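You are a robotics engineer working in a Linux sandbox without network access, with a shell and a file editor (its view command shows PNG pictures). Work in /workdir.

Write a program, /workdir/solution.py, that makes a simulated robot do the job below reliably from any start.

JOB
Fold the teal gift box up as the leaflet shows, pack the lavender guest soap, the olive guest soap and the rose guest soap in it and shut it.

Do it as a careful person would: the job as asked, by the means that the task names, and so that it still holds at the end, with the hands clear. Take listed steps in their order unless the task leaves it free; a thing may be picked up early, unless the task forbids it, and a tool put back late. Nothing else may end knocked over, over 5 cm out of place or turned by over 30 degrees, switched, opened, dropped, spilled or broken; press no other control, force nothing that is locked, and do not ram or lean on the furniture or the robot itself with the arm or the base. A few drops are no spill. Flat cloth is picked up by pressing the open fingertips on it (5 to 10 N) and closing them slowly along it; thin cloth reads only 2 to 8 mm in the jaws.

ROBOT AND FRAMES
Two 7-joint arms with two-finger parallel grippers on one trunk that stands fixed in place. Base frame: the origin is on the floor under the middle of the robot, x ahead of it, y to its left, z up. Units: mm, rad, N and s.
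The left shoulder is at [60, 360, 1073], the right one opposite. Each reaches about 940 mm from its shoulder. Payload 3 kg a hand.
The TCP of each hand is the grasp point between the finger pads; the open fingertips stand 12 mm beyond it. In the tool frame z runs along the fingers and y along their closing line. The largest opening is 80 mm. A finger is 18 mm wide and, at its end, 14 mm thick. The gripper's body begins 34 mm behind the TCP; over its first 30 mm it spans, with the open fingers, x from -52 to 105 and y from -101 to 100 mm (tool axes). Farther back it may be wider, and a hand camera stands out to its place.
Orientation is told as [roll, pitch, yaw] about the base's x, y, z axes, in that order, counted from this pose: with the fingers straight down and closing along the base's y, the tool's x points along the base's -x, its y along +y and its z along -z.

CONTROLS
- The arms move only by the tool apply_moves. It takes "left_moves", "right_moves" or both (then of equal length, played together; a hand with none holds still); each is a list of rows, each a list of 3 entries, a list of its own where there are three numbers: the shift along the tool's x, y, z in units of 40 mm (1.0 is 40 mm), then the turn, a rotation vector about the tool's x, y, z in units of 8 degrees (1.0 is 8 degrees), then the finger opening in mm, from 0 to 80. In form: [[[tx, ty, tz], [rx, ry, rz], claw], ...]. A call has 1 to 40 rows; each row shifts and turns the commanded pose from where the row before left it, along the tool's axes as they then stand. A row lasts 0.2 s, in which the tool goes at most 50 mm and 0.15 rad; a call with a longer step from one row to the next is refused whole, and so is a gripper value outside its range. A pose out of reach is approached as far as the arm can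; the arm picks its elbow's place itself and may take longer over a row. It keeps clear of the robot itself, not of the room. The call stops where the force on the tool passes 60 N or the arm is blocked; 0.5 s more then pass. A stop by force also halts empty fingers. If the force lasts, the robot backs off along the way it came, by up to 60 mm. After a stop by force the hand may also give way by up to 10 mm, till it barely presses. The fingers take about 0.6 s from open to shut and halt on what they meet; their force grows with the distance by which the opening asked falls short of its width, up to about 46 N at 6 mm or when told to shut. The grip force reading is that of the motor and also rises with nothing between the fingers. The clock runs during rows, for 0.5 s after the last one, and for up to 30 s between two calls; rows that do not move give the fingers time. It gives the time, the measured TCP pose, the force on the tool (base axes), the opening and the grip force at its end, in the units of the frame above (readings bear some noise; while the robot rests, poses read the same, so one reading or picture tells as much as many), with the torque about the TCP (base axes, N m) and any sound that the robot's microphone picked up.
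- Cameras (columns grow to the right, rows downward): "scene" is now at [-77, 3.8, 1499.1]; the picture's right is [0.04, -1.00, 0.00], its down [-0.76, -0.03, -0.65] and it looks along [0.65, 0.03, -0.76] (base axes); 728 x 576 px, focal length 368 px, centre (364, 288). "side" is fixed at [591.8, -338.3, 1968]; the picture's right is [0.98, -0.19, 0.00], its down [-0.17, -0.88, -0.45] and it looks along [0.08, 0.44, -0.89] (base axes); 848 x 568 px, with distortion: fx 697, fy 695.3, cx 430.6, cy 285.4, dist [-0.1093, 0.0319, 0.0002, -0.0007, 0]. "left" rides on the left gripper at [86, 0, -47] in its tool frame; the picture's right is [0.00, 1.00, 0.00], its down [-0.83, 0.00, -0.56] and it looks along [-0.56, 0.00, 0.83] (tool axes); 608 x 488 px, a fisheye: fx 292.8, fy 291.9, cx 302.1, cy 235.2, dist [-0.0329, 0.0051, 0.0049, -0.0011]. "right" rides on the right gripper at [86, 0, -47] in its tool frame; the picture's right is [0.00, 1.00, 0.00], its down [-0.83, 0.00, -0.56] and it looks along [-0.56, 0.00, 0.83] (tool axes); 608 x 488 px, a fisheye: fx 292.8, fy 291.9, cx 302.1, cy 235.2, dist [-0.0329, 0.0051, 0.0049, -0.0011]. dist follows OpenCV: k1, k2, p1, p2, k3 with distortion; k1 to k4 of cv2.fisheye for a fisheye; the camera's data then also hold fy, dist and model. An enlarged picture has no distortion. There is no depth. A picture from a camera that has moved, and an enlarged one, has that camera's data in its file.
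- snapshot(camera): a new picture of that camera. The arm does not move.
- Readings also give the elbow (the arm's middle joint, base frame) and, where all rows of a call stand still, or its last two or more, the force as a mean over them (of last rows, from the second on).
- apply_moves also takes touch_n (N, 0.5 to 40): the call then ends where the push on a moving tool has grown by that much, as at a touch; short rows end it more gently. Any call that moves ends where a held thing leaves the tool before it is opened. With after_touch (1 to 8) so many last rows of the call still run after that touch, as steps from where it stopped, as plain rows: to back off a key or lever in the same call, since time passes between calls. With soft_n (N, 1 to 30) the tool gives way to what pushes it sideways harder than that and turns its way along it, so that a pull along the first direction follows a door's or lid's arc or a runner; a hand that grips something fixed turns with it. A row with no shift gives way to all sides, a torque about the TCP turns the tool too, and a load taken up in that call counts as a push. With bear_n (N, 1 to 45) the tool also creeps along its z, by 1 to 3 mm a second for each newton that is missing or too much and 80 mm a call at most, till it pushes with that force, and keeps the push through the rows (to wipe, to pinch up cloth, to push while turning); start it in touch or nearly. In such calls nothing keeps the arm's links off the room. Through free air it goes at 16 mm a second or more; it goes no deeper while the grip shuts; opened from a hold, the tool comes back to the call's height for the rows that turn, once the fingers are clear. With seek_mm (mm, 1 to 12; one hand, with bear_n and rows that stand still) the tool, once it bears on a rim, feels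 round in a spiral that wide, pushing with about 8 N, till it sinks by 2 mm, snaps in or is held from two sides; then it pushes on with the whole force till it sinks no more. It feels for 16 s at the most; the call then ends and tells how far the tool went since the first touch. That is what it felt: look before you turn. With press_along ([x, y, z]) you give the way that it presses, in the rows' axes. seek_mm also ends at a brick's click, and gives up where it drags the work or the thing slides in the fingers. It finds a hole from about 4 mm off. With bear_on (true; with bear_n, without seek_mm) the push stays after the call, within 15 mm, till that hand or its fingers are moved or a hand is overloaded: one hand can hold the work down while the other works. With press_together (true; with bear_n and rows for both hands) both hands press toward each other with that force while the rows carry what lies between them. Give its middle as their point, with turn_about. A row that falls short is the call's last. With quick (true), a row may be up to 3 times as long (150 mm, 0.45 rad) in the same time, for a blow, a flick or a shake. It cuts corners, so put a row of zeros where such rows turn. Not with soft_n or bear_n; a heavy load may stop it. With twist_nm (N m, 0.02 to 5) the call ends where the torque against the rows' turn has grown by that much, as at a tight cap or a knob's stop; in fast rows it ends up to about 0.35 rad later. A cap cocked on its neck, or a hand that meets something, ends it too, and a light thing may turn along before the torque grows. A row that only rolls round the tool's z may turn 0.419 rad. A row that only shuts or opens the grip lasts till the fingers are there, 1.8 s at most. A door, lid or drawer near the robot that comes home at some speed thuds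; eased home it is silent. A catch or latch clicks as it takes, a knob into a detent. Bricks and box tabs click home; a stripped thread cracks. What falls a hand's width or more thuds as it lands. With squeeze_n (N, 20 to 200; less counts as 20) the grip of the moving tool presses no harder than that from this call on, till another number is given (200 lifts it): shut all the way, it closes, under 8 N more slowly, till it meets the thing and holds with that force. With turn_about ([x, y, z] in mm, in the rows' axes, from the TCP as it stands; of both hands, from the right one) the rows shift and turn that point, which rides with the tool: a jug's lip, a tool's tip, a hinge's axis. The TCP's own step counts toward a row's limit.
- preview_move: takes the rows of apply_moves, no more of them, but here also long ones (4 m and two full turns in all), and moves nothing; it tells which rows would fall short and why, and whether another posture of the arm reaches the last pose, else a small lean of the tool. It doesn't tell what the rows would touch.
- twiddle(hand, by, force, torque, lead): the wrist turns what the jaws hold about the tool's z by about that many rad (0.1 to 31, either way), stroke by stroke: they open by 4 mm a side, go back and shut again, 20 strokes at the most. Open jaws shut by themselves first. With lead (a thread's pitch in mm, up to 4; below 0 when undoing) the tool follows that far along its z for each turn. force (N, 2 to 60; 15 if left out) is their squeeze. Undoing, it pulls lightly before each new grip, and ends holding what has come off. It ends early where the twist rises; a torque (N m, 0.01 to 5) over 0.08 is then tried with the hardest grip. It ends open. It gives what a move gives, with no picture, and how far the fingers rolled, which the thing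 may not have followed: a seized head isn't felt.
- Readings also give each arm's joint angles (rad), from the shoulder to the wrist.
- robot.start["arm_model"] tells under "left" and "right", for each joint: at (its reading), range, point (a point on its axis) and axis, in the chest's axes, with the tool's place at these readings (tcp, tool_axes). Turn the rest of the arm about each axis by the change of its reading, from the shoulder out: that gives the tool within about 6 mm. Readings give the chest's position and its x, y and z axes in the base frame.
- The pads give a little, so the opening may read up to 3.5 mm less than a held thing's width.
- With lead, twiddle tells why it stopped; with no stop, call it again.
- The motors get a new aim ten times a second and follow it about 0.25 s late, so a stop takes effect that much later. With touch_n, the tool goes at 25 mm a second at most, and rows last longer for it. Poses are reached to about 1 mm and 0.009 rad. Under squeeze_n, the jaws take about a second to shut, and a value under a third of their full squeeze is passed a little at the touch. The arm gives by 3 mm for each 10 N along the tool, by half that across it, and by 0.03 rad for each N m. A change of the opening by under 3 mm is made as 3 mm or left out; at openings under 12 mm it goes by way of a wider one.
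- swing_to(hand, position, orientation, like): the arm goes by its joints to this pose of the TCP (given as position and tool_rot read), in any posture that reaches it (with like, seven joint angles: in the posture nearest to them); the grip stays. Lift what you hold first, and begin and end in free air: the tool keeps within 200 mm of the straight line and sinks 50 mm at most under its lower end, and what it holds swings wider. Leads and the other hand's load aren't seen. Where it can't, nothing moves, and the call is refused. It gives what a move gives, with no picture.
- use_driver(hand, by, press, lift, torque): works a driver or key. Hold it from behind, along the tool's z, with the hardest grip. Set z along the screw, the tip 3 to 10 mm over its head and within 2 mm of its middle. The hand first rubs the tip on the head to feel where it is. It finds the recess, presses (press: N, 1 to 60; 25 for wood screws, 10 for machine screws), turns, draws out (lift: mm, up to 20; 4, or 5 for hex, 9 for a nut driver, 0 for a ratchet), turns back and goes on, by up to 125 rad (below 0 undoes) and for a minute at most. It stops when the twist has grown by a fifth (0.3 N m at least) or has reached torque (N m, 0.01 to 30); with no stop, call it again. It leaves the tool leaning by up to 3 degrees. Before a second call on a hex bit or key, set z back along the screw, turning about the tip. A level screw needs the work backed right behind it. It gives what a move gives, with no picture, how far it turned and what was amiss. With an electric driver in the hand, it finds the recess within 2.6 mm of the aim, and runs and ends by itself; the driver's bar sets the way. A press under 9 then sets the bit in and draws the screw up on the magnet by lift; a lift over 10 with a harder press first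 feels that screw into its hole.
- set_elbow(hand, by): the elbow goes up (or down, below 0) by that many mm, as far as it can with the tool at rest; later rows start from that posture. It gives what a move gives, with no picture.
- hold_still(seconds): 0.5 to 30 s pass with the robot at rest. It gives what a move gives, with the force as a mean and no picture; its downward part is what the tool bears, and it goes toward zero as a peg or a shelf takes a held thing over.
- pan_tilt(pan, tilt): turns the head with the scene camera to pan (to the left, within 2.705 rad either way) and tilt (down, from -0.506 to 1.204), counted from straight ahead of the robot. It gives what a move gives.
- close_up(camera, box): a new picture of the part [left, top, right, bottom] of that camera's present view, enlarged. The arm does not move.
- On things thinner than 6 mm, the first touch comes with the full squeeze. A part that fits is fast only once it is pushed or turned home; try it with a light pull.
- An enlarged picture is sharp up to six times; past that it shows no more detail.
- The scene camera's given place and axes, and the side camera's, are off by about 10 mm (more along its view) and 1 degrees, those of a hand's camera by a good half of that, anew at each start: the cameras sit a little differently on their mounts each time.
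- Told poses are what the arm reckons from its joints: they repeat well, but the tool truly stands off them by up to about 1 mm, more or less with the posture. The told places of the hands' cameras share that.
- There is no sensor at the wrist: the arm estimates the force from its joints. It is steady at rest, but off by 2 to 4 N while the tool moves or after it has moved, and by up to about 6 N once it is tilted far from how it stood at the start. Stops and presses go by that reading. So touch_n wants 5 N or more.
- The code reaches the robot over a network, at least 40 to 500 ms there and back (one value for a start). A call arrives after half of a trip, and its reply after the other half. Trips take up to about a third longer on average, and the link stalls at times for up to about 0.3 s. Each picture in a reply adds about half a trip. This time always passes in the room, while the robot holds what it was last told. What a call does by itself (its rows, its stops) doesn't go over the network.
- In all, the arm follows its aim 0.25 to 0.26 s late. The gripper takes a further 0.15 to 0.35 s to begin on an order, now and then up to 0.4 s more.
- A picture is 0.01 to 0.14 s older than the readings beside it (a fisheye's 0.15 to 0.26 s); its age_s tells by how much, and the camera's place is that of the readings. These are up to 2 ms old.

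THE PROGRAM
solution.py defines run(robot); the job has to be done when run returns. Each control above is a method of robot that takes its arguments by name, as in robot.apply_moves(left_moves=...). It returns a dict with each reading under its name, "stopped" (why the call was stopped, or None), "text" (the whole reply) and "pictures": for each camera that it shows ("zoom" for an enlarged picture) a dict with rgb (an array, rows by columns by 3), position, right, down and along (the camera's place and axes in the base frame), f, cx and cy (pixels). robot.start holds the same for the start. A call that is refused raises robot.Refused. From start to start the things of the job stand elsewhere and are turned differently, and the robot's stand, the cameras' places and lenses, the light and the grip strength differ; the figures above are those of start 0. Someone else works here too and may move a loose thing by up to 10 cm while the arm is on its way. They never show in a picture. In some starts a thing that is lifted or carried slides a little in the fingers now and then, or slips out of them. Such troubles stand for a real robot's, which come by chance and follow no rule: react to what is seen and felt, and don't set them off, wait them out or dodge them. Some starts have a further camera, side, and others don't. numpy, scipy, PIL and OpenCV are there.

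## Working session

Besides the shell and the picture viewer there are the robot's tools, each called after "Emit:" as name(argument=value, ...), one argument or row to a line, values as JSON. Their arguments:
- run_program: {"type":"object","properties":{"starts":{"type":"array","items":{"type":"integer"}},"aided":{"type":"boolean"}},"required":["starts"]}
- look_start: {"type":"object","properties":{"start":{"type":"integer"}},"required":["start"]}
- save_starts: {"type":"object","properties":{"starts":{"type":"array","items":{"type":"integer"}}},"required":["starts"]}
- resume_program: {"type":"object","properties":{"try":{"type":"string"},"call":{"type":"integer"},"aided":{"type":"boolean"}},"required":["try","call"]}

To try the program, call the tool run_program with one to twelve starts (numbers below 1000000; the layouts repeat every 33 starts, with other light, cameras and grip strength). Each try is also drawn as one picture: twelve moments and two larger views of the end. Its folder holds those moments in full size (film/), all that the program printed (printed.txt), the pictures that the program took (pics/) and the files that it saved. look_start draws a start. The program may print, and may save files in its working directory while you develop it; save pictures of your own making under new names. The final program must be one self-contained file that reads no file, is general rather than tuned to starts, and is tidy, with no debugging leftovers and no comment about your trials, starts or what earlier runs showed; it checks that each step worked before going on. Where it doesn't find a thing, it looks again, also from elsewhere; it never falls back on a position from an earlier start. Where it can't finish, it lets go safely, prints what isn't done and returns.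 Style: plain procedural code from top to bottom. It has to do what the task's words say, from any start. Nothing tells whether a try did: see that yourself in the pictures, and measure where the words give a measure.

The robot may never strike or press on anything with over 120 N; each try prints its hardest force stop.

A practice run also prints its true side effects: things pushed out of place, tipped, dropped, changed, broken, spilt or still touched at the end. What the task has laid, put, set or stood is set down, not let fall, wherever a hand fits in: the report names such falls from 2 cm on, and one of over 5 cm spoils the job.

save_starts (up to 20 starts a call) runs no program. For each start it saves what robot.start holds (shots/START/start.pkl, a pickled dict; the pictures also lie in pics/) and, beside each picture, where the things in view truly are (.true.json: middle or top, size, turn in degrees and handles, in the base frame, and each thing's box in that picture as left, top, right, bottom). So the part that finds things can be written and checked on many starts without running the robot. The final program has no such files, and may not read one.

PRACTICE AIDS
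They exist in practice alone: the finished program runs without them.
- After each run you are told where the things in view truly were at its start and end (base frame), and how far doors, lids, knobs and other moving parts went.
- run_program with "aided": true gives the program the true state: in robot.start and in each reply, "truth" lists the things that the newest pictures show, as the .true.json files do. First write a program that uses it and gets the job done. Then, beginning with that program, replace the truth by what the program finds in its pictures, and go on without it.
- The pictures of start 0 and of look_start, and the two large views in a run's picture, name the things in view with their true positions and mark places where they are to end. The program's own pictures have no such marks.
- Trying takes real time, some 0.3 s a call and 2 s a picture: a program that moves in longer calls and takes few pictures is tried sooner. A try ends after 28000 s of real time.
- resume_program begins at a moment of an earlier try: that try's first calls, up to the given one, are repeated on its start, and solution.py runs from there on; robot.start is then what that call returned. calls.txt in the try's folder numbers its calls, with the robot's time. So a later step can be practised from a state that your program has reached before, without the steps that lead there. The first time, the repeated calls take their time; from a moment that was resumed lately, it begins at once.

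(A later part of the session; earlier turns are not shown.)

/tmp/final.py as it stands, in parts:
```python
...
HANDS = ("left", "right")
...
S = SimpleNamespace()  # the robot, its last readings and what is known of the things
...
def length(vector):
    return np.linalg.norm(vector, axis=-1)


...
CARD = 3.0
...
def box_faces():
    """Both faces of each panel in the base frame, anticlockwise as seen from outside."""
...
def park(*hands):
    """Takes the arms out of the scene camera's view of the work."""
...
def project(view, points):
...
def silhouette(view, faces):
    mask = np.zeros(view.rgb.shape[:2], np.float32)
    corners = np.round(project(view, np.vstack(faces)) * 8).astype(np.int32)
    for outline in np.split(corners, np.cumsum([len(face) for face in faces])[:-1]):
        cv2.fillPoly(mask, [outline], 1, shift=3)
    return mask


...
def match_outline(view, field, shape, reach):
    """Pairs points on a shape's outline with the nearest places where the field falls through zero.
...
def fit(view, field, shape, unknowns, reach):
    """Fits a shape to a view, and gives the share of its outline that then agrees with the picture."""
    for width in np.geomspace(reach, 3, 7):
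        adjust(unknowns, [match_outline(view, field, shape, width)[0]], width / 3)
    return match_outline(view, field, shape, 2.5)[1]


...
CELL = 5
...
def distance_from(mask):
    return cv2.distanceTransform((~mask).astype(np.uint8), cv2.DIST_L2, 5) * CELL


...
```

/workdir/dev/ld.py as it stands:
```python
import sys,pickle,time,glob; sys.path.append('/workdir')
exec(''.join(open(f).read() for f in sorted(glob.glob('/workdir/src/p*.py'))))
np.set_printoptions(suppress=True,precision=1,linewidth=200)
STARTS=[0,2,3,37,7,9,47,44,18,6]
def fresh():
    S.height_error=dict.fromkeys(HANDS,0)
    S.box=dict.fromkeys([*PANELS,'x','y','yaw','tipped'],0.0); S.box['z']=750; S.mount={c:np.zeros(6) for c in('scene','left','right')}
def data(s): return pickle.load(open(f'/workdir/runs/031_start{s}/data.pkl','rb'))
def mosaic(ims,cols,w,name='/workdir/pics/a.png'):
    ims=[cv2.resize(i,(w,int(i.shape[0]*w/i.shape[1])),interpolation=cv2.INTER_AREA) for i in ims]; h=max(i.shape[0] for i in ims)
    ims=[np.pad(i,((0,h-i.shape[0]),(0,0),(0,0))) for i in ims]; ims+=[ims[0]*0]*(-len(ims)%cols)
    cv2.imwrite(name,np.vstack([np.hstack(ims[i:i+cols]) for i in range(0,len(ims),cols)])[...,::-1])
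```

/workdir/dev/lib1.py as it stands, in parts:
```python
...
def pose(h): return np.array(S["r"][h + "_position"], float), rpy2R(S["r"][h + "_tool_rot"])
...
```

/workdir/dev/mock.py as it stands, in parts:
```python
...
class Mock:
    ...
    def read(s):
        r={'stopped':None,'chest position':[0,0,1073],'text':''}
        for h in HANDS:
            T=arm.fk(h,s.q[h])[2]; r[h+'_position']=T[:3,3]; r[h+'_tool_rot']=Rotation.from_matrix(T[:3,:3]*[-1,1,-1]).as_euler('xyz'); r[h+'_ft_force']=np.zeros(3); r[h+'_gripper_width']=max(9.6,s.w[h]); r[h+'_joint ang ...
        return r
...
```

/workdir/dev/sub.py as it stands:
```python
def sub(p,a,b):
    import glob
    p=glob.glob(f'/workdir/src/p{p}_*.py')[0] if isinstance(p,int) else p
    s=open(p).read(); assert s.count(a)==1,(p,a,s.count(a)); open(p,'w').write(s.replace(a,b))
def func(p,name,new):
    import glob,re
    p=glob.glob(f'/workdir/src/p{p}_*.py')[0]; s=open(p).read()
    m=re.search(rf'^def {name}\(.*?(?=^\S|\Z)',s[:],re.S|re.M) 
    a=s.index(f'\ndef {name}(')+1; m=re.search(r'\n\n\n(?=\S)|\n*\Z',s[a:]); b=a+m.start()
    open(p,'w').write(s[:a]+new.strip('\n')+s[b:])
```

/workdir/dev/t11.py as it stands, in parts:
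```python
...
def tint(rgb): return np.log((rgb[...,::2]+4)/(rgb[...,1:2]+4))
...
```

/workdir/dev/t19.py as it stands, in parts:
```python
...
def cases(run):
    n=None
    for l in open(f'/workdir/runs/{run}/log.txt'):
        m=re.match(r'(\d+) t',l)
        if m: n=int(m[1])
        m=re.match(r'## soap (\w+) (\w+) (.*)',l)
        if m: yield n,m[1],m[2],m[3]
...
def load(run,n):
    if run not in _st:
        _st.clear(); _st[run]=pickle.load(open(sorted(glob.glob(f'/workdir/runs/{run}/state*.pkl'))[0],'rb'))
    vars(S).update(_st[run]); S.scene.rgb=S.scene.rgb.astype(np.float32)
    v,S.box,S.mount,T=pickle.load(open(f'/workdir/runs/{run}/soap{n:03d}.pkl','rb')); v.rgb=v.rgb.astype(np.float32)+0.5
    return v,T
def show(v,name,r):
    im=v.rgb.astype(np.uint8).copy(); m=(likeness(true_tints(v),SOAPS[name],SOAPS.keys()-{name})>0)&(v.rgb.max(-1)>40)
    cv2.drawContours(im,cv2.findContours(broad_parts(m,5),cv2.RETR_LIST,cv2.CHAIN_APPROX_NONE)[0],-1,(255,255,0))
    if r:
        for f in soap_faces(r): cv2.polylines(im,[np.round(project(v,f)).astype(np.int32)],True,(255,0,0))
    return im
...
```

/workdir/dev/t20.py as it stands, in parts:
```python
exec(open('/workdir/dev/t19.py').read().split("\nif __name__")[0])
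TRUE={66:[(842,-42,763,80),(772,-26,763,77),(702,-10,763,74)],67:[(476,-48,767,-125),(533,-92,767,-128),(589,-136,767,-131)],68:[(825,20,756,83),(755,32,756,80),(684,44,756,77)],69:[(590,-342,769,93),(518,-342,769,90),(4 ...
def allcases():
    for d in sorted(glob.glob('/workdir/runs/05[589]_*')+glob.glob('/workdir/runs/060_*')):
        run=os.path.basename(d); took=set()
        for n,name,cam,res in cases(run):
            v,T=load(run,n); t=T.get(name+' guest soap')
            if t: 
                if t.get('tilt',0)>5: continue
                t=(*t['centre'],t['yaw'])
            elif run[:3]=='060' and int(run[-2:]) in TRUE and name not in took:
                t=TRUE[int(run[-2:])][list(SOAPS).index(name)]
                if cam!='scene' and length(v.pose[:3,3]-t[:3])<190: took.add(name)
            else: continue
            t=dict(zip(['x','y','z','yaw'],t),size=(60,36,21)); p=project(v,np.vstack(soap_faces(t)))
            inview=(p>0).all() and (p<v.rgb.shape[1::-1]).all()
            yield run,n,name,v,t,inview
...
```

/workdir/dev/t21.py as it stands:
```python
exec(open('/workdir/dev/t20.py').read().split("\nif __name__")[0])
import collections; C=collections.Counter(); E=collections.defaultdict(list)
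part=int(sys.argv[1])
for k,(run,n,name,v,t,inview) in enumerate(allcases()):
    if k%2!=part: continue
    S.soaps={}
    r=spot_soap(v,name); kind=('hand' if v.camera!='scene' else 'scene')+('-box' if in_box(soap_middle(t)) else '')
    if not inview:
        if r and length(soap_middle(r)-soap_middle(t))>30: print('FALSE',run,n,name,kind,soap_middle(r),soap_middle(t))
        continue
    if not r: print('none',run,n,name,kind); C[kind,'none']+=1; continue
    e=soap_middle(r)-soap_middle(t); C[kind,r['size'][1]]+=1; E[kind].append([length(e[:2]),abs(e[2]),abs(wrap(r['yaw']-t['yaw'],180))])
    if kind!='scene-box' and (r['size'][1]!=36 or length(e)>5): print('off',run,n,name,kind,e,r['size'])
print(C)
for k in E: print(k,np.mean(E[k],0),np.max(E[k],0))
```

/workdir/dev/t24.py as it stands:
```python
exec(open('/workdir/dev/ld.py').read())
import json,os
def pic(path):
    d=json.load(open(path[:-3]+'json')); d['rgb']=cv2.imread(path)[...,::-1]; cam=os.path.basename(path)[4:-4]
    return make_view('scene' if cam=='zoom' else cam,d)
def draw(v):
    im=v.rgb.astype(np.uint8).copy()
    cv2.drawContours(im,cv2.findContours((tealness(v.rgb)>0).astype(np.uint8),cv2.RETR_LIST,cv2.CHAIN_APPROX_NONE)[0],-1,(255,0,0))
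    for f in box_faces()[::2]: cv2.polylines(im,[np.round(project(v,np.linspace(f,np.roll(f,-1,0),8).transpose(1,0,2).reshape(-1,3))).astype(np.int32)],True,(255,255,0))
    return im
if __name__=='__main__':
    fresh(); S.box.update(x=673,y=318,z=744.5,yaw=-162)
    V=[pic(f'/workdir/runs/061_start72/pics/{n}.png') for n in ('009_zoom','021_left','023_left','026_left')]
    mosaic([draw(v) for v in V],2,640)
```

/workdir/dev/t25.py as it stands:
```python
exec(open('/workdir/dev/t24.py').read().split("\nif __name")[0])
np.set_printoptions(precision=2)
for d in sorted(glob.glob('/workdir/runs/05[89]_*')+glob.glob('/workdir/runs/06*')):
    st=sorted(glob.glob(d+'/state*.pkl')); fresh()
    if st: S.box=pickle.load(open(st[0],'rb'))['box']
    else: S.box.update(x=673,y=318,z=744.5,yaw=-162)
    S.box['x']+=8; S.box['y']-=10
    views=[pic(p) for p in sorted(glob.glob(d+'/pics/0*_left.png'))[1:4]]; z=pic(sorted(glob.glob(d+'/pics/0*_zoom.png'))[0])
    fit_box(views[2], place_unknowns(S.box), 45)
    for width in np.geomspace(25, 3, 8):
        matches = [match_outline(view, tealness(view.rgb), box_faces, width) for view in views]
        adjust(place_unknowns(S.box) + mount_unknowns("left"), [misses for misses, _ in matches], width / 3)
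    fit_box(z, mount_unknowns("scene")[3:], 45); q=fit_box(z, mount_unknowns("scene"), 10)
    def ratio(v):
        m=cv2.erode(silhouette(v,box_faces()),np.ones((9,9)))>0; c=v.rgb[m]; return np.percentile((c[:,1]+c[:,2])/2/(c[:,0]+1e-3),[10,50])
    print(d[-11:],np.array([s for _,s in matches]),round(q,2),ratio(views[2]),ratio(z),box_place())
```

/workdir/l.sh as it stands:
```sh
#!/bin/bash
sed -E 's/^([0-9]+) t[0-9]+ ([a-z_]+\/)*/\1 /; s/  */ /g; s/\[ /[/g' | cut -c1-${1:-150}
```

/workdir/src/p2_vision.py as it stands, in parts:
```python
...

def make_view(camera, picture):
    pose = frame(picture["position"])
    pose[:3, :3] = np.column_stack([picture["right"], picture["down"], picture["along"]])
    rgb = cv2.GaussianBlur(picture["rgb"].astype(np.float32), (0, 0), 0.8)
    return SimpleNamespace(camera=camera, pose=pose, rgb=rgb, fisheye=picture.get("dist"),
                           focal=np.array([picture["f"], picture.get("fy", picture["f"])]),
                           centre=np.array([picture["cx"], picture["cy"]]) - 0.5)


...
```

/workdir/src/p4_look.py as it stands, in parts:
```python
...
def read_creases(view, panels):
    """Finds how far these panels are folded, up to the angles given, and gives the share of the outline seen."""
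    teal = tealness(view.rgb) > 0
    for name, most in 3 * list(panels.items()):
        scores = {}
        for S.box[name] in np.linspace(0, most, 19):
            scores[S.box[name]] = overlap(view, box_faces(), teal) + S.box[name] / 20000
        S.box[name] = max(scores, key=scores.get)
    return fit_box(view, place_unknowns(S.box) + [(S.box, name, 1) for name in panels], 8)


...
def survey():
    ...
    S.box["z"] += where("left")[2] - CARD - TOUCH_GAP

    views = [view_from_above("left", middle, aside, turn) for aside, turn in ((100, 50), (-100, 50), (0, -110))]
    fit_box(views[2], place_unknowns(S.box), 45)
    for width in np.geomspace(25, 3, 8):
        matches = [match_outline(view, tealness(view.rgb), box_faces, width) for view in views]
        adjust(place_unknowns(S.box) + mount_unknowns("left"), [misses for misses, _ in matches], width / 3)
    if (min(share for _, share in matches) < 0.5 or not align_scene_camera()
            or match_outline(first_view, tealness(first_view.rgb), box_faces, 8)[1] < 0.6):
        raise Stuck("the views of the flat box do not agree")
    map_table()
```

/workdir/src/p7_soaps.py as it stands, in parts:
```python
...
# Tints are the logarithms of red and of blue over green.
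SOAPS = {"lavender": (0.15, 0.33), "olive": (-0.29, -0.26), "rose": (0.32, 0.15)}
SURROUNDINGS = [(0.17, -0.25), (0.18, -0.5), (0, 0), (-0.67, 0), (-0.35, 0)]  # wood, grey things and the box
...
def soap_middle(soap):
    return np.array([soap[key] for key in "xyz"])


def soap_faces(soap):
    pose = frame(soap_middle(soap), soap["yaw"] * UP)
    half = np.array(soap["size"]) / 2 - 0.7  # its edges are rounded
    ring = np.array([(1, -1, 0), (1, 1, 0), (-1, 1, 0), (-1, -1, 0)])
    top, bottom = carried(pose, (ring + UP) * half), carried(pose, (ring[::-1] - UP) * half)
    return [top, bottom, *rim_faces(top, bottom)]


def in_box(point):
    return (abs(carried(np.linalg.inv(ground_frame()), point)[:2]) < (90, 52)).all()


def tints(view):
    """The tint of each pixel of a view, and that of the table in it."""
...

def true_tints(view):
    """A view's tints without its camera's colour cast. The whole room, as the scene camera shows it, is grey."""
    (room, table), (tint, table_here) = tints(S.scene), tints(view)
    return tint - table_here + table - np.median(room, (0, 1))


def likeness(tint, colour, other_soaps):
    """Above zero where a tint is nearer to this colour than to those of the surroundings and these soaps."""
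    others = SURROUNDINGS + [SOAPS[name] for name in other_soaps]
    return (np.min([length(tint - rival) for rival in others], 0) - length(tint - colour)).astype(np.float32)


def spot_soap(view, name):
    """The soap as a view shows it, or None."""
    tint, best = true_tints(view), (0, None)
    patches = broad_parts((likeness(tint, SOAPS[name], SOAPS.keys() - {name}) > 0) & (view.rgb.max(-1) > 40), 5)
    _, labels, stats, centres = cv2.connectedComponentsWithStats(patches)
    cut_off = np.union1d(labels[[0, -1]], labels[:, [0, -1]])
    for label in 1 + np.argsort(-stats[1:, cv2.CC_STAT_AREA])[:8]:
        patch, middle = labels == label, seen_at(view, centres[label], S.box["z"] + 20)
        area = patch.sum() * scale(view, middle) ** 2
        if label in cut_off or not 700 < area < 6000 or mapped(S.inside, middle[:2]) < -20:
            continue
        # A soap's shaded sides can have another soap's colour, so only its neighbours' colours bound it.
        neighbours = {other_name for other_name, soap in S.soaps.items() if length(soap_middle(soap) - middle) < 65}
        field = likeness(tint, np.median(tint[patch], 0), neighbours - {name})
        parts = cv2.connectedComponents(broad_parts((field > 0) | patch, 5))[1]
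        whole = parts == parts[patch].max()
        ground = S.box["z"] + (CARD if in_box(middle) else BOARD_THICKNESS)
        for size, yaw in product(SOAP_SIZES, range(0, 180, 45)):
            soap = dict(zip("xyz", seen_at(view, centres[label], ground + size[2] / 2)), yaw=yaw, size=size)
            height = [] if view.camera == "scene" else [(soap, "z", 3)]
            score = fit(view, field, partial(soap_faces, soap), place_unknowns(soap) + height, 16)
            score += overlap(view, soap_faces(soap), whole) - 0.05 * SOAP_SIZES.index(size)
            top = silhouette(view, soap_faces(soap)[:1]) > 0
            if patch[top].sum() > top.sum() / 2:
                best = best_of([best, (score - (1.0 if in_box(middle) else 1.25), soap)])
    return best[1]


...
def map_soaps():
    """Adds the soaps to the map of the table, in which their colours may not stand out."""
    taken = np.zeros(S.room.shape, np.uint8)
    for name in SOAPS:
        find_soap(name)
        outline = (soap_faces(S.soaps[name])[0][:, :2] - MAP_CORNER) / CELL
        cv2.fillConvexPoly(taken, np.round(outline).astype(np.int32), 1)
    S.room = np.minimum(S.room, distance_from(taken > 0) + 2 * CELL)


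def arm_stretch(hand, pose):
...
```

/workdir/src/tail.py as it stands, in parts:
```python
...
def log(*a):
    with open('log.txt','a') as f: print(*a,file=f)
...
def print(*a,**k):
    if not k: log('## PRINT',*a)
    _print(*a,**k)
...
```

```bash
cd /workdir && python - <<'EOF'
exec(open('dev/sub.py').read())
func(2,'tealness','''
def tealness(rgb, ratio=TEAL_RATIO):
    """Above zero where the colour is the box's."""
    return rgb @ np.array([-ratio, 0.5, 0.5], np.float32)
''')
sub(2,'''seeing

def make_view''','''seeing

TEAL_RATIO = 1.42  # the box's green and blue are over this many times its red


def make_view''')
func(4,'fit_box','''
def box_field(view):
    """A view's tealness, with allowance for a warm colour cast on the box."""
    colours = view.rgb[(silhouette(view, box_faces()) > 0) & (tealness(view.rgb, 1.3) > 5)]
    if len(colours) < 2000:
        return tealness(view.rgb)
    red, green, blue = np.median(colours, 0)
    return tealness(view.rgb, min(TEAL_RATIO, 0.75 * (green + blue) / 2 / (red + 1)))


def fit_box(view, unknowns, reach):
    return fit(view, box_field(view), box_faces, unknowns, reach)
''')
sub(4,"teal = tealness(view.rgb) > 0","teal = box_field(view) > 0")
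sub(4,"match_outline(view, tealness(view.rgb), box_faces","match_outline(view, box_field(view), box_faces")
sub(4,"tealness(first_view.rgb)","box_field(first_view)")
EOF
cat > dev/t26.py <<'EOF'
exec(open('/workdir/dev/ld.py').read())
fresh(); R=[]
for p in sorted(glob.glob('/workdir/runs/06[01]*/look*.pkl')):
    v,S.box,S.mount,T=pickle.load(open(p,'rb')); v.rgb=v.rgb.astype(np.float32)+.5
    a,b=[match_outline(v,f,box_faces,2.5)[1] for f in (tealness(v.rgb),box_field(v))]; R.append((a,b))
    if abs(a-b)>0.04: print(p[14:],round(a,2),round(b,2))
print(len(R),np.mean(R,0)*100)
EOF
export OMP_NUM_THREADS=1; (timeout 550 python dev/t25.py > /tmp/after & timeout 550 python dev/t26.py > /tmp/o1; wait); cut -c1-34 /tmp/after | paste - - ; cat /tmp/o1 | tail -30
```

```text
058_start10 [0.8  0.99 0.99] 1.0 [	058_start12 [0.92 1.   0.99] 1.0 [
058_start13 [0.95 1.   0.96] 1.0 [	058_start14 [0.88 1.   0.99] 1.0 [
/058_start5 [0.9  0.99 0.98] 1.0 [	/058_start6 [0.9  0.99 0.79] 1.0 [
059_start13 [0.95 1.   0.96] 1.0 [	059_start15 [0.99 1.   0.99] 1.0 [
059_start16 [0.93 1.   0.91] 1.0 [	059_start18 [0.89 1.   0.99] 1.0 [
059_start19 [0.87 1.   0.98] 1.0 [	059_start43 [0.89 1.   0.99] 1.0 [
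059_start45 [0.9 1.  1. ] 1.0 [2.1	059_start47 [0.76 0.99 0.96] 1.0 [
060_start66 [0.89 1.   0.99] 1.0 [	060_start67 [0.85 0.99 0.99] 1.0 [
060_start68 [0.89 1.   0.99] 1.0 [	060_start69 [0.88 0.96 0.96] 1.0 [
060_start70 [0.72 0.99 0.94] 0.99 	060_start73 [0.78 0.99 0.99] 1.0 [
060_start74 [0.89 1.   0.97] 1.0 [	060_start75 [0.9  1.   0.99] 1.0 [
61_start106 [0.91 1.   1.  ] 1.0 [	61_start107 [0.84 1.   0.99] 1.0 [
61_start108 [0.9  1.   0.98] 1.0 [	061_start71 [0.97 1.   1.  ] 1.0 [
061_start72 [0.47 0.87 0.79] 0.99 	061_start76 [0.85 1.   0.98] 1.0 [
061_start77 [0.9  1.   0.98] 1.0 [	061_start78 [0.91 1.   1.  ] 1.0 [
061_start83 [0.89 1.   0.99] 1.0 [	
060_start66/look304.pkl 0.92 0.96
060_start66/look329.pkl 0.93 0.99
061_start108/look421.pkl 0.84 0.92
423 [98.8 98.9]
```

```bash
cd /workdir && for r in 71 76 78; do echo == $r; grep -m1 -B7 -A14 '## PRINT' runs/061_start$r/log.txt | grep -v -E '^[0-9]+ t[0-9]+ \S*(let_go|rise|grip|close_up)' | ./l.sh 170; done; for r in 76 77; do grep -E '## (look|done 3)' runs/061_start$r/log.txt | awk '/done 3/{exit} {print}' | sed -E 's/.*\[(.*)\].*/\1/; s/  */ /g' | tr '\n' ';'; echo; done
```

```text
== 71
## look 1.00/1.00 tip1 336 [799.1 110.7 95.2] LS=90 RS=90 LFE=90 RFE=90 LBE=90 RBE=90 FW=90 WT=90 IW=90 BW=42 LID=0 LW=0 RW=98 FL=0
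## done 12 fold_wing 336 t871
337 travel L [273.5 327.1 252.4] F [0 1 -1] g20.0
338 swing swing left [-1.1 0.7 1.4 2.2 -0.7 0.8 -0.7]
339 travel L [67. 195.7 14.9] F [0 0 -1] g20.0
340 touch_down L [66.4 195.1 13. ] F [-1 1 -1] g20.0 touch
## PRINT fold_wing: the left hand came down on something
345 swing swing left [-1.9 1. 2. 2.6 -0.9 1.3 0.7]
346 travel L [408.2 413.8 307.9] F [-1 0 0] g80.0
## look 1.00/1.00 tip1 347 [799. 110.8 95.2] LS=90 RS=90 LFE=90 RFE=90 LBE=90 RBE=90 FW=90 WT=90 IW=90 BW=42 LID=0 LW=0 RW=98 FL=0
348 travel L [273.2 327.7 253.3] F [0 2 -1] g19.8
349 swing swing left [-1.1 0.7 1.4 2.2 -0.7 0.8 -0.7]
350 travel L [66.7 195.7 14.7] F [1 1 -1] g19.8
351 touch_down L [67.5 195.9 5.1] F [0 1 0] g19.8 touch
352 bear L [67.5 195.8 4.6] F [4 7 24] g19.8
353 travel R [-268.5 368.7 282.4] F [2 -2 0] g0.0
== 76
56 travel R [83.2 -166.8 199.6] F [1 0 0] g80.1
57 snapshot
## soap rose right [503. -220. 767.] 21
## done 2 map_soaps 57 t72
58 travel L [-143.2 77.1 224.1] F [-2 -2 1] g0.0
59 swing swing left [-0.5 0.9 1. 1.6 -0.9 1.1 0.2]
60 travel L [166.6 35.4 69.4] F [-1 -2 0] g0.0 SHORT:row 4 (row 4: the arm would meet the other arm; short by 31.0 mm and 0.0 rad)
## PRINT place_blank: the left hand did not get where it was sent (it fell short)
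64 swing swing left [-1.7 0.9 1.8 2.4 -1. 1.2 0.7]
65 travel L [-347.9 106.8 307.8] F [0 -1 0] g79.8
66 swing swing right [0.5 -0.4 -0. 2.5 -0. 1. 0.5]
67 travel R [66.7 -530.5 357.1] F [-2 1 0] g80.1
## look 1.00/1.00 68 [582.5 198.4 -33.6] LS=0 RS=0 LFE=0 RFE=0 LBE=0 RBE=0 FW=0 WT=0 IW=0 BW=0 LID=0 LW=0 RW=0 FL=0
69 travel L [-141.8 76.7 225. ] F [-1 0 -1] g0.0
70 swing swing left [-0.4 0.9 0.9 1.6 -0.8 1. 0.2]
71 travel L [166.5 34.8 8.2] F [-2 0 0] g0.0
72 come_down L [166.9 35.6 0.9] F [0 1 1] g0.0 touch
73 come_down L [166.8 35. 1.7] F [1 0 1] g0.0
== 78
390 swing swing left [-0.7 0.8 1.1 2. -1.8 0.8 0.1]
391 travel L [-0.3 19.9 132.4] F [-1 -2 1] g40.0
392 take_tray L [-0.2 -7.8 103.5] F [-1 -1 1] g40.0
394 carry_tray L [2.9 -58.4 34.5] F [4 -1 14] g8.6
396 leave_tray L [-1.2 -57.9 68.8] F [1 0 1] g39.7
## PRINT bring_tray: the left hand did not get where it was sent (it fell short)
401 swing swing left [-1.7 1. 2. 2.5 -0.9 1.3 0.9]
402 travel L [-259.4 420.1 304.9] F [0 -1 1] g79.7
## look 1.00/0.90 403 [613.2 61.2 -0.2] LS=90 RS=90 LFE=90 RFE=90 LBE=90 RBE=90 FW=90 WT=90 IW=90 BW=41 LID=0 LW=99 RW=99 FL=70
404 travel L [-159.5 227.8 259.9] F [0 1 1] g39.7
405 swing swing left [-0.5 0.7 1.2 1.9 -0.8 1.1 1. ]
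406 travel L [0.7 -58.8 69.6] F [0 0 1] g39.7
407 take_tray L [-0.4 -57.5 30.1] F [-1 -1 2] g39.7
409 carry_tray L [0.9 -57.7 30.4] F [2 1 2] g9.4
582.5 198.4 -33.6;504.3 251.3 -45.8;448.8 204.3 -57.8;434.3 226.6 -64.8;426.7 221.1 -64.4;464.9 144.9 -73.8;462.7 182.6 -80.4;461. 191. -79.3;477.8 151.3 -75.2;488.1 152.1 -73.4;
594.8 360.3 33.8;539.3 327.9 16.7;543.9 272.1 3.2;554.1 271.6 -0.6;595.2 269.5 -19.3;534.2 293.8 -36. ;498.4 320.3 -47.7;505.8 314.1 -52.6;464.8 284.8 -61.1;499.7 231.7 -77. ;519.5 238.8 -84.1;
```

```bash
cd /workdir && sed -i 's/match_outline(view, tealness(view.rgb)/match_outline(view, box_field(view)/' dev/t25.py && export OMP_NUM_THREADS=1 && timeout 550 python dev/t25.py | cut -c1-33 | paste - - - ; for r in 106 107 108 71 76 77 78 83; do echo "== $r"; grep -E '## (soap|done 2 )' runs/061_start$r/log.txt | sed -E 's/## soap //; s/  */ /g; s/(lavender|olive|rose) scene none/-/; s/scene/s/; s/lavender/L/; s/olive/O/; s/rose/R/; s/\.//g' | cut -c1-40 | tr '\n' ';' | sed 's/-;/-/g'; echo; done
```

```text
058_start10 [0.89 1.   0.99] 1.0 	058_start12 [0.92 1.   0.99] 1.0 	058_start13 [0.97 1.   0.95] 1.0 
058_start14 [0.9 1.  1. ] 1.0 [1.	/058_start5 [0.9  0.99 0.98] 1.0 	/058_start6 [0.9  0.99 0.79] 1.0 
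059_start13 [0.98 1.   0.95] 1.0 	059_start15 [0.99 1.   0.99] 1.0 	059_start16 [0.93 1.   0.91] 1.0 
059_start18 [0.89 1.   0.99] 1.0 	059_start19 [0.9  1.   0.98] 1.0 	059_start43 [0.89 1.   0.99] 1.0 
059_start45 [0.9 1.  1. ] 1.0 [2.	059_start47 [0.91 1.   0.99] 1.0 	060_start66 [0.9  1.   0.99] 1.0 
060_start67 [0.96 1.   0.99] 1.0 	060_start68 [0.89 1.   0.99] 1.0 	060_start69 [0.88 0.96 0.96] 1.0 
060_start70 [0.87 0.99 0.96] 0.99	060_start73 [0.83 0.99 0.99] 1.0 	060_start74 [0.9  1.   0.98] 1.0 
060_start75 [0.9  1.   0.99] 1.0 	61_start106 [0.91 1.   1.  ] 1.0 	61_start107 [0.84 1.   0.99] 1.0 
61_start108 [0.9  1.   0.98] 1.0 	061_start71 [0.97 1.   1.  ] 1.0 	061_start72 [0.88 0.99 1.  ] 0.99
061_start76 [0.85 1.   0.99] 1.0 	061_start77 [0.9  1.   0.98] 1.0 	061_start78 [0.91 1.   1.  ] 1.0 
061_start83 [0.89 1.   0.99] 1.0 		
== 106
-------L s [761 -45 768] 36;-O s [741 24 768] 36;-R s [721 93 768] 36;## done 2 map_soaps 36 t46;O s [740 24 768] 36;R s [720 93 768] 36;L s [759 -46 768] 36;L right [760 -43 769] 36;-L s [592 202 761] 36;R s [720 93 768] 36;O s [740 24 768] 36;O left [741 23 767] 36;O s [543 196 769] 21;R s [720 93 768] 36;R left [721 93 767] 36;R s [509 194 761] 36;L s [592 202 761] 36;O s [549 198 761] 36;R s [509 194 761] 36;
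== 107
------L s [ 683 -242 770] 36;--O s [ 689 -170 770] 36;--R s [696 -99 770] 36;## done 2 map_soaps 37 t52;O s [ 689 -169 770] 36;R s [696 -98 770] 36;L s [ 681 -241 770] 36;L right [ 682 -241 770] 36;--L s [665 111 763] 36;R s [696 -99 770] 36;O s [ 689 -170 770] 36;O right [ 690 -169 768] 36;--O s [624 107 763] 36;R s [695 -98 770] 36;R right [697 -97 768] 36;R s [583 104 763] 36;L s [664 111 763] 36;O s [624 107 763] 36;R s [583 104 763] 36;
== 108
-L s [697 27 753] 36;-----O s [645 -22 753] 36;-----R s [593 -71 753] 36;## done 2 map_soaps 38 t41;O s [645 -22 753] 36;R s [592 -72 753] 36;L s [697 27 753] 36;L right [697 26 752] 36;L s [554 185 746] 36;R s [592 -72 753] 36;O s [645 -22 753] 36;O right [645 -22 752] 36;-O s [513 184 746] 36;R s [592 -72 753] 36;R right [592 -73 754] 36;--R s [472 183 746] 36;L s [553 184 746] 36;O s [513 184 746] 36;R s [472 183 746] 36;
== 71
--L s [ 507 -252 761] 36;--O s [ 577 -271 761] 36;--R s [ 646 -290 761] 36;## done 2 map_soaps 33 t58;O s [ 575 -271 761] 36;R s [ 644 -289 761] 36;L s [ 505 -252 761] 36;L right [ 506 -252 760] 36;----L s [662 -9 754] 36;R s [ 644 -289 761] 36;O s [ 575 -271 761] 36;O right [ 577 -271 759] 36;-----O s [620 -2 754] 36;R s [ 644 -289 761] 36;R right [ 646 -289 761] 36;-----R s [579 7 754] 36;L s [661 -9 754] 36;O s [620 -2 754] 36;R s [579 7 754] 36;
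== 76
---L s [ 587 -118 761] 36;---O s [ 541 -172 761] 36;-----------------R right none;R right none;R right [ 503 -220 767] 21;## done 2 map_soaps 57 t72;O s [ 540 -173 761] 36;-----------------R right none;R right [ 492 -230 761] 36;L s [ 587 -118 761] 36;L right [ 587 -117 760] 36;-L s [549 157 754] 36;-----------------R right none;R right none;R right [ 493 -229 761] 36;O s [ 540 -173 761] 36;O right [ 541 -172 759] 36;---O s [506 149 754] 36;-----------------R right none;R right [ 492 -230 761] 36;R right [ 493 -227 761] 36;---R s [460 141 762] 21;L s [543 155 762] 21;O s [501 148 762] 21;R s [460 141 762] 21;
== 77
------L s [660 -68 758] 36;------O s [721 -30 758] 36;----------------R right none;R right none;R right none;R right [779 4 752] 36;## done 2 map_soaps 65 t84;O s [720 -30 758] 36;----------------R right none;R right [780 6 759] 36;L s [659 -68 758] 36;L right [659 -67 758] 36;L s [601 150 751] 36;----------------R right none;R right [780 6 759] 36;O s [720 -30 758] 36;O right [720 -29 757] 36;----------------R right none;R right [780 6 759] 36;O s [693 -44 758] 36;O right [694 -44 757] 36;O s [559 148 751] 36;----------------R right none;R right [780 6 759] 36;R right [783 5 759] 36;R s [511 144 758] 21;L s [601 151 751] 36;O s [559 148 751] 36;R s [512 144 758] 21;
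== 78
--L s [ 871 -111 764] 36;--O s [ 802 -129 764] 36;--R s [ 732 -148 764] 36;## done 2 map_soaps 33 t43;O s [ 801 -130 764] 36;R s [ 731 -148 764] 36;L s [ 871 -111 764] 36;L right [ 870 -110 770] 36;L s [649 65 757] 36;R s [ 731 -148 764] 36;O s [ 801 -130 764] 36;O right [ 802 -130 764] 36;O s [607 68 757] 36;R s [ 731 -148 764] 36;R right [ 733 -148 766] 36;--R s [565 68 757] 36;L s [648 65 757] 36;O s [606 68 757] 36;R s [565 68 757] 36;
== 83
---L s [ 504 -149 755] 36;---O s [ 575 -132 755] 36;---R s [ 644 -114 755] 36;## done 2 map_soaps 36 t46;O s [ 574 -131 755] 36;R s [ 644 -114 755] 36;L s [ 504 -148 755] 36;L right [ 505 -148 753] 36;--L s [549 149 748] 36;R s [ 644 -114 755] 36;O s [ 574 -131 755] 36;O right [ 575 -131 753] 36;---O s [507 144 748] 36;R s [ 644 -114 755] 36;R right [ 644 -114 754] 36;-R s [464 135 755] 21;L s [549 149 748] 36;O s [502 143 755] 21;R s [464 135 755] 21;
```

```bash
cd /workdir && cat > dev/t22.py <<'EOF'
exec(open('/workdir/dev/t19.py').read().split("\nif __name")[0])
ims=[]; np.set_printoptions(precision=2)
for run,t in (('061_start76',(493,-228,762,137)),('061_start77',(781,9,758,-61))):
    t=dict(zip(['x','y','z','yaw'],t),size=(60,36,21)); k=0
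    for n,name,cam,res in cases(run):
        if name!='rose': continue
        v,T=load(run,n); S.soaps={}; p=project(v,np.vstack(soap_faces(t)))
        if not ((p>20).all() and (p+20<v.rgb.shape[1::-1]).all()): continue
        ti=true_tints(v); m=silhouette(v,soap_faces(t)[:1])>0
        print(run,n,'top',np.median(ti[m],0),np.median(v.rgb[m],0),'all',np.median(ti,(0,1)))
        ims.append(show(v,name,spot_soap(v,name))); k+=1
        if k==1: break
mosaic(ims,2,640)
EOF
python dev/t22.py
```

```text
061_start76 43 top [0.1  0.09] [254.5 218.5 254.5] all [ 0.17 -0.28]
061_start77 45 top [0.15 0.16] [254.5 209.5 233.5] all [ 0.17 -0.11]
```

View /workdir/pics/a.png

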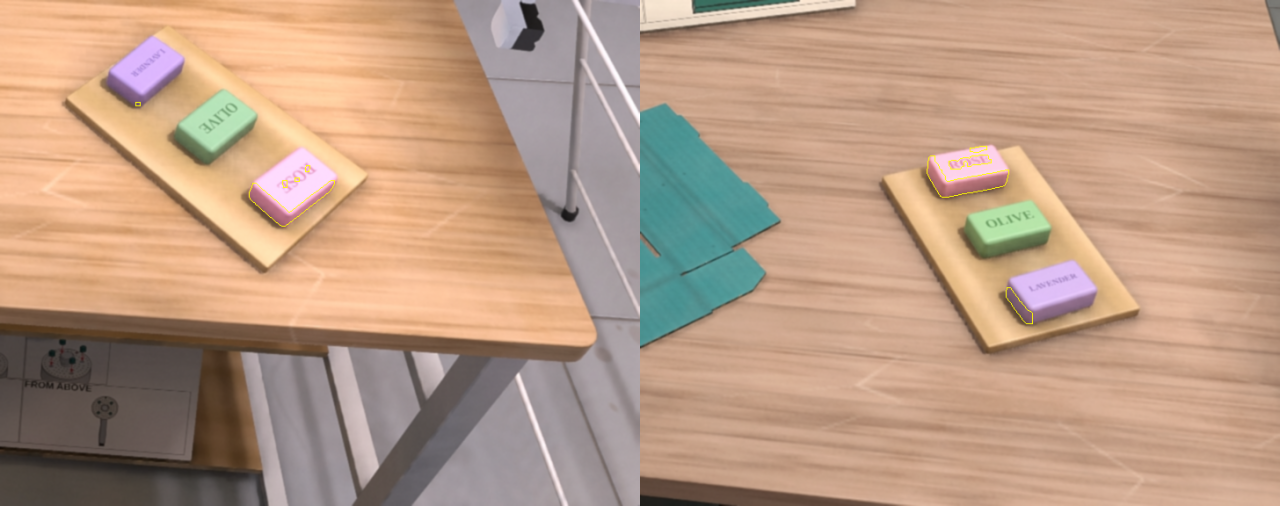

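```bash
cd /workdir && python - <<'EOF'
exec(open('dev/sub.py').read())
sub(7,'''    return tint - table_here + table - np.median(room, (0, 1))
''','''    tint += table - table_here - np.median(room, (0, 1))
    overexposed = view.rgb[..., 0] > 248  # such places are redder than they look
    tint[overexposed, 0] = np.clip(3 * tint[overexposed, 0], 0, SOAPS["rose"][0])
    return tint
''')
sub(7,'''distance_from(taken > 0) + 2 * CELL)
''','''distance_from(taken > 0) + 2 * CELL)
    park(*HANDS)
''')
sub('dev/t20.py',"TRUE={66:","TRUE={76:[(587,-118,762,143),(540,-173,762,140),(493,-228,762,137)],77:[(659,-68,758,-55),(720,-30,758,-58),(781,9,758,-61)],66:")
sub('dev/t20.py',"glob.glob('/workdir/runs/060_*')","glob.glob('/workdir/runs/060_*')+glob.glob('/workdir/runs/061_start7[67]')")
sub('dev/t20.py',"run[:3]=='060'","run[:2]=='06'")
sub('dev/t21.py',"""    if k%2!=part: continue
""","""    if part: v.rgb=np.minimum(255,v.rgb*1.25)
    if (part or not inview) and k%2: continue
""")
sub('dev/t21.py',"length(e)>5","length(e)>7")
EOF
export OMP_NUM_THREADS=1; (timeout 570 python -u dev/t21.py 0 > /tmp/o0 2>&1 & timeout 570 python -u dev/t21.py 1 > /tmp/o1 2>&1; wait); cat /tmp/o0; echo; cat /tmp/o1
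```

```text
none 055_start11 471 olive scene-box
off 059_start16 526 olive scene [-4.7  3.2  7. ] (60, 21, 36)
off 059_start16 549 rose scene [-4.7  2.9  7. ] (60, 21, 36)
off 061_start76 55 rose hand [-0.4 -2.5 -6.7] (60, 36, 21)
none 061_start76 491 rose hand
none 061_start76 541 rose hand
none 061_start76 595 rose hand
off 061_start76 597 rose hand [-4.6 -4.7 -5. ] (60, 36, 21)
off 061_start77 65 rose hand [-3.4 -6.  -5.3] (60, 36, 21)
Counter({('scene', 36): 138, ('hand', 36): 86, ('scene-box', 36): 46, ('scene-box', 21): 18, ('hand', 'none'): 3, ('scene', 21): 2, ('scene-box', 'none'): 1})
scene [1.5 0.7 0.7] [5.6 7.  3.2]
hand [1.9 1.7 0.4] [6.9 6.7 1.1]
scene-box [2.7 2.4 0.5] [12.   7.9  2.8]

none 055_start11 471 olive scene-box
off 059_start15 393 olive hand [-2.1  1.7 -4.5] (60, 21, 36)
off 059_start16 526 olive scene [-4.6  3.2  7. ] (60, 21, 36)
none 060_start66 398 lavender hand
none 060_start66 449 rose scene
none 061_start76 28 lavender scene
none 061_start76 32 olive scene
FALSE 061_start76 36 rose scene [ 587.  -117.5  761.1] [ 493 -228  762]
FALSE 061_start76 42 rose scene [ 587.  -117.5  761.1] [ 493 -228  762]
none 061_start76 57 rose hand
FALSE 061_start76 473 rose scene [ 586.8 -117.8  761.1] [ 493 -228  762]
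none 061_start76 493 rose hand
none 061_start76 501 lavender hand
FALSE 061_start76 524 rose scene [542.3 155.3 761.6] [ 493 -228  762]
FALSE 061_start76 526 rose scene [542.2 155.3 761.6] [ 493 -228  762]
FALSE 061_start76 528 rose scene [548.5 156.8 754.1] [ 493 -228  762]
FALSE 061_start76 530 rose scene [542.2 155.3 761.6] [ 493 -228  762]
none 061_start76 541 rose hand
none 061_start76 545 rose hand
FALSE 061_start76 578 rose scene [548.1 156.8 754.1] [ 493 -228  762]
FALSE 061_start76 580 rose scene [542.6 155.3 761.6] [ 493 -228  762]
FALSE 061_start76 582 rose scene [556.4 158.4 754.1] [ 493 -228  762]
FALSE 061_start76 584 rose scene [556.1 157.9 754.1] [ 493 -228  762]
none 061_start76 595 rose hand
none 061_start77 38 olive scene
off 061_start77 65 rose hand [-1.5 -4.4 -7. ] (60, 36, 21)
none 061_start77 498 rose scene
none 061_start77 500 rose scene
none 061_start77 523 lavender scene
off 061_start77 546 rose scene [-181.1  141.5   -7.5] (60, 36, 21)
none 061_start77 548 rose scene
FALSE 061_start77 554 rose scene [600.  150.6 750.5] [781   9 758]
none 061_start77 571 olive scene
off 061_start77 587 rose scene [-181.1  141.5   -7.5] (60, 36, 21)
none 061_start77 589 rose scene
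FALSE 061_start77 595 rose scene [600.  150.6 750.5] [781   9 758]
off 061_start77 635 rose scene [-187.5  140.1    0. ] (60, 21, 36)
none 061_start77 637 rose scene
FALSE 061_start77 643 rose scene [593.7 149.1 758. ] [781   9 758]
Counter({('scene', 36): 55, ('hand', 36): 40, ('scene-box', 36): 26, ('scene', 'none'): 11, ('scene-box', 21): 8, ('hand', 'none'): 7, ('scene', 21): 2, ('scene-box', 'none'): 1, ('hand', 21): 1})
scene [13.7  1.   1.9] [234.    7.5  25.6]
hand [1.6 1.8 0.3] [4.6 7.  0.7]
scene-box [2.5 2.1 0.7] [11.9  7.6  4.4]
```

```bash
cd /workdir && python - <<'EOF'
exec(open('dev/sub.py').read())
sub(7,'''    overexposed = view.rgb[..., 0] > 248  # such places are redder than they look
    tint[overexposed, 0] = np.clip(3 * tint[overexposed, 0], 0, SOAPS["rose"][0])
''','''    tint[overexposed(view), 0] = np.clip(3 * tint[overexposed(view), 0], 0, SOAPS["rose"][0])
''')
sub(7,'''def true_tints(''','''def overexposed(view):
    """The places of a view that are redder than the camera can show."""
    return view.rgb[..., 0] > 248


def true_tints(''')
sub(7,'''        ground = S.box["z"] + (CARD''','''        others = likeness(tint[whole & ~overexposed(view)], SOAPS[name], SOAPS.keys() - {name}) < 0
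        if others.sum() > 0.6 * len(others):
            continue
        ground = S.box["z"] + (CARD''')
sub(7,'''            top = silhouette(view, soap_faces(soap)[:1]) > 0
            if patch[top].sum() > top.sum() / 2:
                best = ''','''            best = ''')
s=open('src/p7_soaps.py').read().replace("        others = likeness(tint[whole","        unlike = likeness(tint[whole").replace("if others.sum() > 0.6 * len(others)","if unlike.sum() > 0.5 * len(unlike)"); open('src/p7_soaps.py','w').write(s)
EOF
export OMP_NUM_THREADS=1; (timeout 570 python -u dev/t21.py 0 > /tmp/o0 2>&1 & timeout 570 python -u dev/t21.py 1 > /tmp/o1 2>&1; wait); cat /tmp/o0; echo; grep -v '^none' /tmp/o1
```

```text
none 055_start11 471 olive scene-box
off 059_start16 526 olive scene [-4.7  3.2  7. ] (60, 21, 36)
off 059_start16 549 rose scene [-4.7  2.9  7. ] (60, 21, 36)
off 061_start76 55 rose hand [ 99.2 111.9  -0.7] (60, 36, 21)
none 061_start76 491 rose hand
none 061_start76 541 rose hand
none 061_start76 595 rose hand
off 061_start76 597 rose hand [-4.6 -4.7 -5. ] (60, 36, 21)
off 061_start77 65 rose hand [-3.4 -6.  -5.3] (60, 36, 21)
Counter({('scene', 36): 138, ('hand', 36): 86, ('scene-box', 36): 46, ('scene-box', 21): 18, ('hand', 'none'): 3, ('scene', 21): 2, ('scene-box', 'none'): 1})
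scene [1.5 0.7 0.7] [5.6 7.  3.2]
hand [3.6 1.7 0.4] [149.6   6.2   6. ]
scene-box [2.7 2.4 0.5] [12.   7.9  2.8]

off 059_start15 393 olive hand [-2.1  1.7 -4.5] (60, 21, 36)
off 059_start16 526 olive scene [-4.6  3.2  7. ] (60, 21, 36)
FALSE 061_start76 36 rose scene [ 587.  -117.5  761.1] [ 493 -228  762]
FALSE 061_start76 42 rose scene [ 587.  -117.5  761.1] [ 493 -228  762]
off 061_start76 57 rose hand [7.9 5.9 3.1] (60, 36, 21)
FALSE 061_start76 473 rose scene [ 586.8 -117.8  761.1] [ 493 -228  762]
off 061_start76 493 rose hand [ 92.9 108.9  -1.7] (60, 36, 21)
off 061_start77 65 rose hand [-1.5 -4.4 -7. ] (60, 36, 21)
Counter({('scene', 36): 56, ('hand', 36): 42, ('scene-box', 36): 26, ('scene', 'none'): 11, ('scene-box', 21): 8, ('hand', 'none'): 5, ('scene-box', 'none'): 1, ('hand', 21): 1, ('scene', 21): 1})
scene [1.4 0.7 0.6] [5.6 7.  2. ]
hand [5.1 1.9 0.5] [143.1   7.    6.1]
scene-box [2.5 2.1 0.7] [11.9  7.6  4.4]
```

```bash
cd /workdir && cat > dev/t27.py <<'EOF'
exec(open('/workdir/dev/t24.py').read().split("\nif __name")[0])
exec(open('/workdir/dev/t20.py').read().split("\nif __name__")[0])
raw=lambda v: np.log((v.rgb[..., ::2] + 4) / (v.rgb[..., 1:2] + 4))
out=[]; B={}
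for run,n,name,v,t,inview in allcases():
    if not inview or in_box(soap_middle(t)): continue
    m=cv2.erode(silhouette(v,soap_faces(t)[:1]),np.ones((5,5)))>0
    if m.sum()<50 or np.median(v.rgb[m].max(-1))>247 or np.median(v.rgb[m].max(-1))<40: continue
    out.append(dict(run=run,name=name,cam=v.camera,top=np.median(raw(v)[m],0),table=tints(v)[1],stable=tints(S.scene)[1],room=np.median(raw(S.scene),(0,1)),near=length(v.pose[:3,3]-soap_middle(t))<200))
    if run not in B:
        B[run]={}; d='/workdir/runs/'+run
        k=[int(l.split()[4]) for l in open(d+'/log.txt') if l.startswith('## done') and 'place_blank' in l][0]
        st=pickle.load(open(f'{d}/state{k:03d}.pkl','rb')); S.box,S.mount=st['box'],st['mount']
        P=sorted(glob.glob(d+'/pics/*.png')); i=[j for j in range(4,len(P)-2) if P[j].endswith('left.png') and P[j+1].endswith('zoom.png') and P[j+2].endswith('right.png')][0]
        for p in P[i:i+3]:
            w=pic(p); m=cv2.erode(silhouette(w,box_faces()),np.ones((9,9)))>0; s=silhouette(w,box_faces())
            B[run][w.camera]=np.median(raw(w)[m],0); B[run][w.camera+'T']=tints(w)[1]
pickle.dump((out,B),open('/tmp/wb.pkl','wb'))
EOF
timeout 560 python dev/t27.py; cat > dev/t28.py <<'EOF'
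import pickle,numpy as np
np.set_printoptions(precision=3,suppress=True)
out,B=pickle.load(open('/tmp/wb.pkl','rb'))
M={'raw':lambda o:o['top'],'table(now)':lambda o:o['top']-o['table']+o['stable']-o['room'],'box+room':lambda o:o['top']-B[o['run']][o['cam']]+B[o['run']]['scene']-o['room'],'box':lambda o:o['top']-B[o['run']][o['cam']]}
M['both']=lambda o:(M['table(now)'](o)+M['box+room'](o))/2
M['table0']=lambda o:o['top']-B[o['run']][o['cam']+'T']+o['stable']-o['room']
M['both0']=lambda o:(M['table0'](o)+M['box+room'](o))/2
for k,f in M.items():
  for hand in (0,1):
    r=[]
    for name in ('lavender','rose','olive'):
        a=np.array(list({o['run']:f(o) for o in out if o['name']==name and (o['cam']!='scene')==hand}.values())); r+=[name[0],a.mean(0),a.std(0),abs(a-a.mean(0)).max(0).round(2)]
    print(k,'hand' if hand else 'scene',*r)
EOF
python dev/t28.py
```

```text
raw scene l [0.161 0.294] [0.035 0.046] [0.11 0.09] r [0.319 0.125] [0.033 0.052] [0.06 0.12] o [-0.243 -0.251] [0.038 0.058] [0.09 0.15]
raw hand l [0.167 0.304] [0.048 0.071] [0.11 0.15] r [0.331 0.117] [0.057 0.081] [0.12 0.18] o [-0.256 -0.265] [0.054 0.072] [0.14 0.14]
table(now) scene l [0.132 0.321] [0.016 0.026] [0.03 0.06] r [0.294 0.146] [0.025 0.022] [0.06 0.05] o [-0.272 -0.228] [0.022 0.021] [0.06 0.05]
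table(now) hand l [0.164 0.287] [0.034 0.051] [0.08 0.13] r [0.328 0.106] [0.027 0.047] [0.06 0.11] o [-0.261 -0.276] [0.029 0.036] [0.07 0.11]
box+room scene l [0.135 0.318] [0.015 0.026] [0.03 0.05] r [0.297 0.143] [0.024 0.025] [0.06 0.06] o [-0.27 -0.23] [0.022 0.02 ] [0.06 0.05]
box+room hand l [0.158 0.316] [0.06  0.033] [0.12 0.06] r [0.313 0.129] [0.087 0.048] [0.19 0.09] o [-0.264 -0.253] [0.061 0.04 ] [0.11 0.1 ]
box scene l [0.79  0.292] [0.072 0.039] [0.18 0.1 ] r [0.954 0.12 ] [0.079 0.038] [0.14 0.08] o [ 0.388 -0.257] [0.055 0.038] [0.13 0.11]
box hand l [0.815 0.289] [0.06 0.04] [0.12 0.08] r [0.972 0.102] [0.065 0.049] [0.12 0.09] o [ 0.393 -0.28 ] [0.055 0.054] [0.13 0.11]
both scene l [0.134 0.32 ] [0.015 0.026] [0.03 0.05] r [0.295 0.145] [0.024 0.024] [0.06 0.05] o [-0.271 -0.229] [0.022 0.02 ] [0.06 0.05]
both hand l [0.161 0.301] [0.028 0.03 ] [0.06 0.06] r [0.321 0.117] [0.048 0.037] [0.11 0.06] o [-0.263 -0.264] [0.025 0.025] [0.05 0.06]
table0 scene l [0.136 0.316] [0.015 0.025] [0.03 0.05] r [0.297 0.141] [0.023 0.025] [0.05 0.06] o [-0.269 -0.234] [0.023 0.023] [0.06 0.05]
table0 hand l [0.155 0.31 ] [0.034 0.045] [0.08 0.11] r [0.323 0.122] [0.03  0.045] [0.07 0.1 ] o [-0.267 -0.259] [0.027 0.033] [0.06 0.09]
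both0 scene l [0.135 0.317] [0.015 0.025] [0.03 0.05] r [0.297 0.142] [0.024 0.025] [0.05 0.06] o [-0.269 -0.232] [0.022 0.021] [0.06 0.05]
both0 hand l [0.157 0.313] [0.028 0.029] [0.06 0.06] r [0.318 0.125] [0.049 0.037] [0.11 0.07] o [-0.266 -0.256] [0.024 0.025] [0.05 0.05]
```

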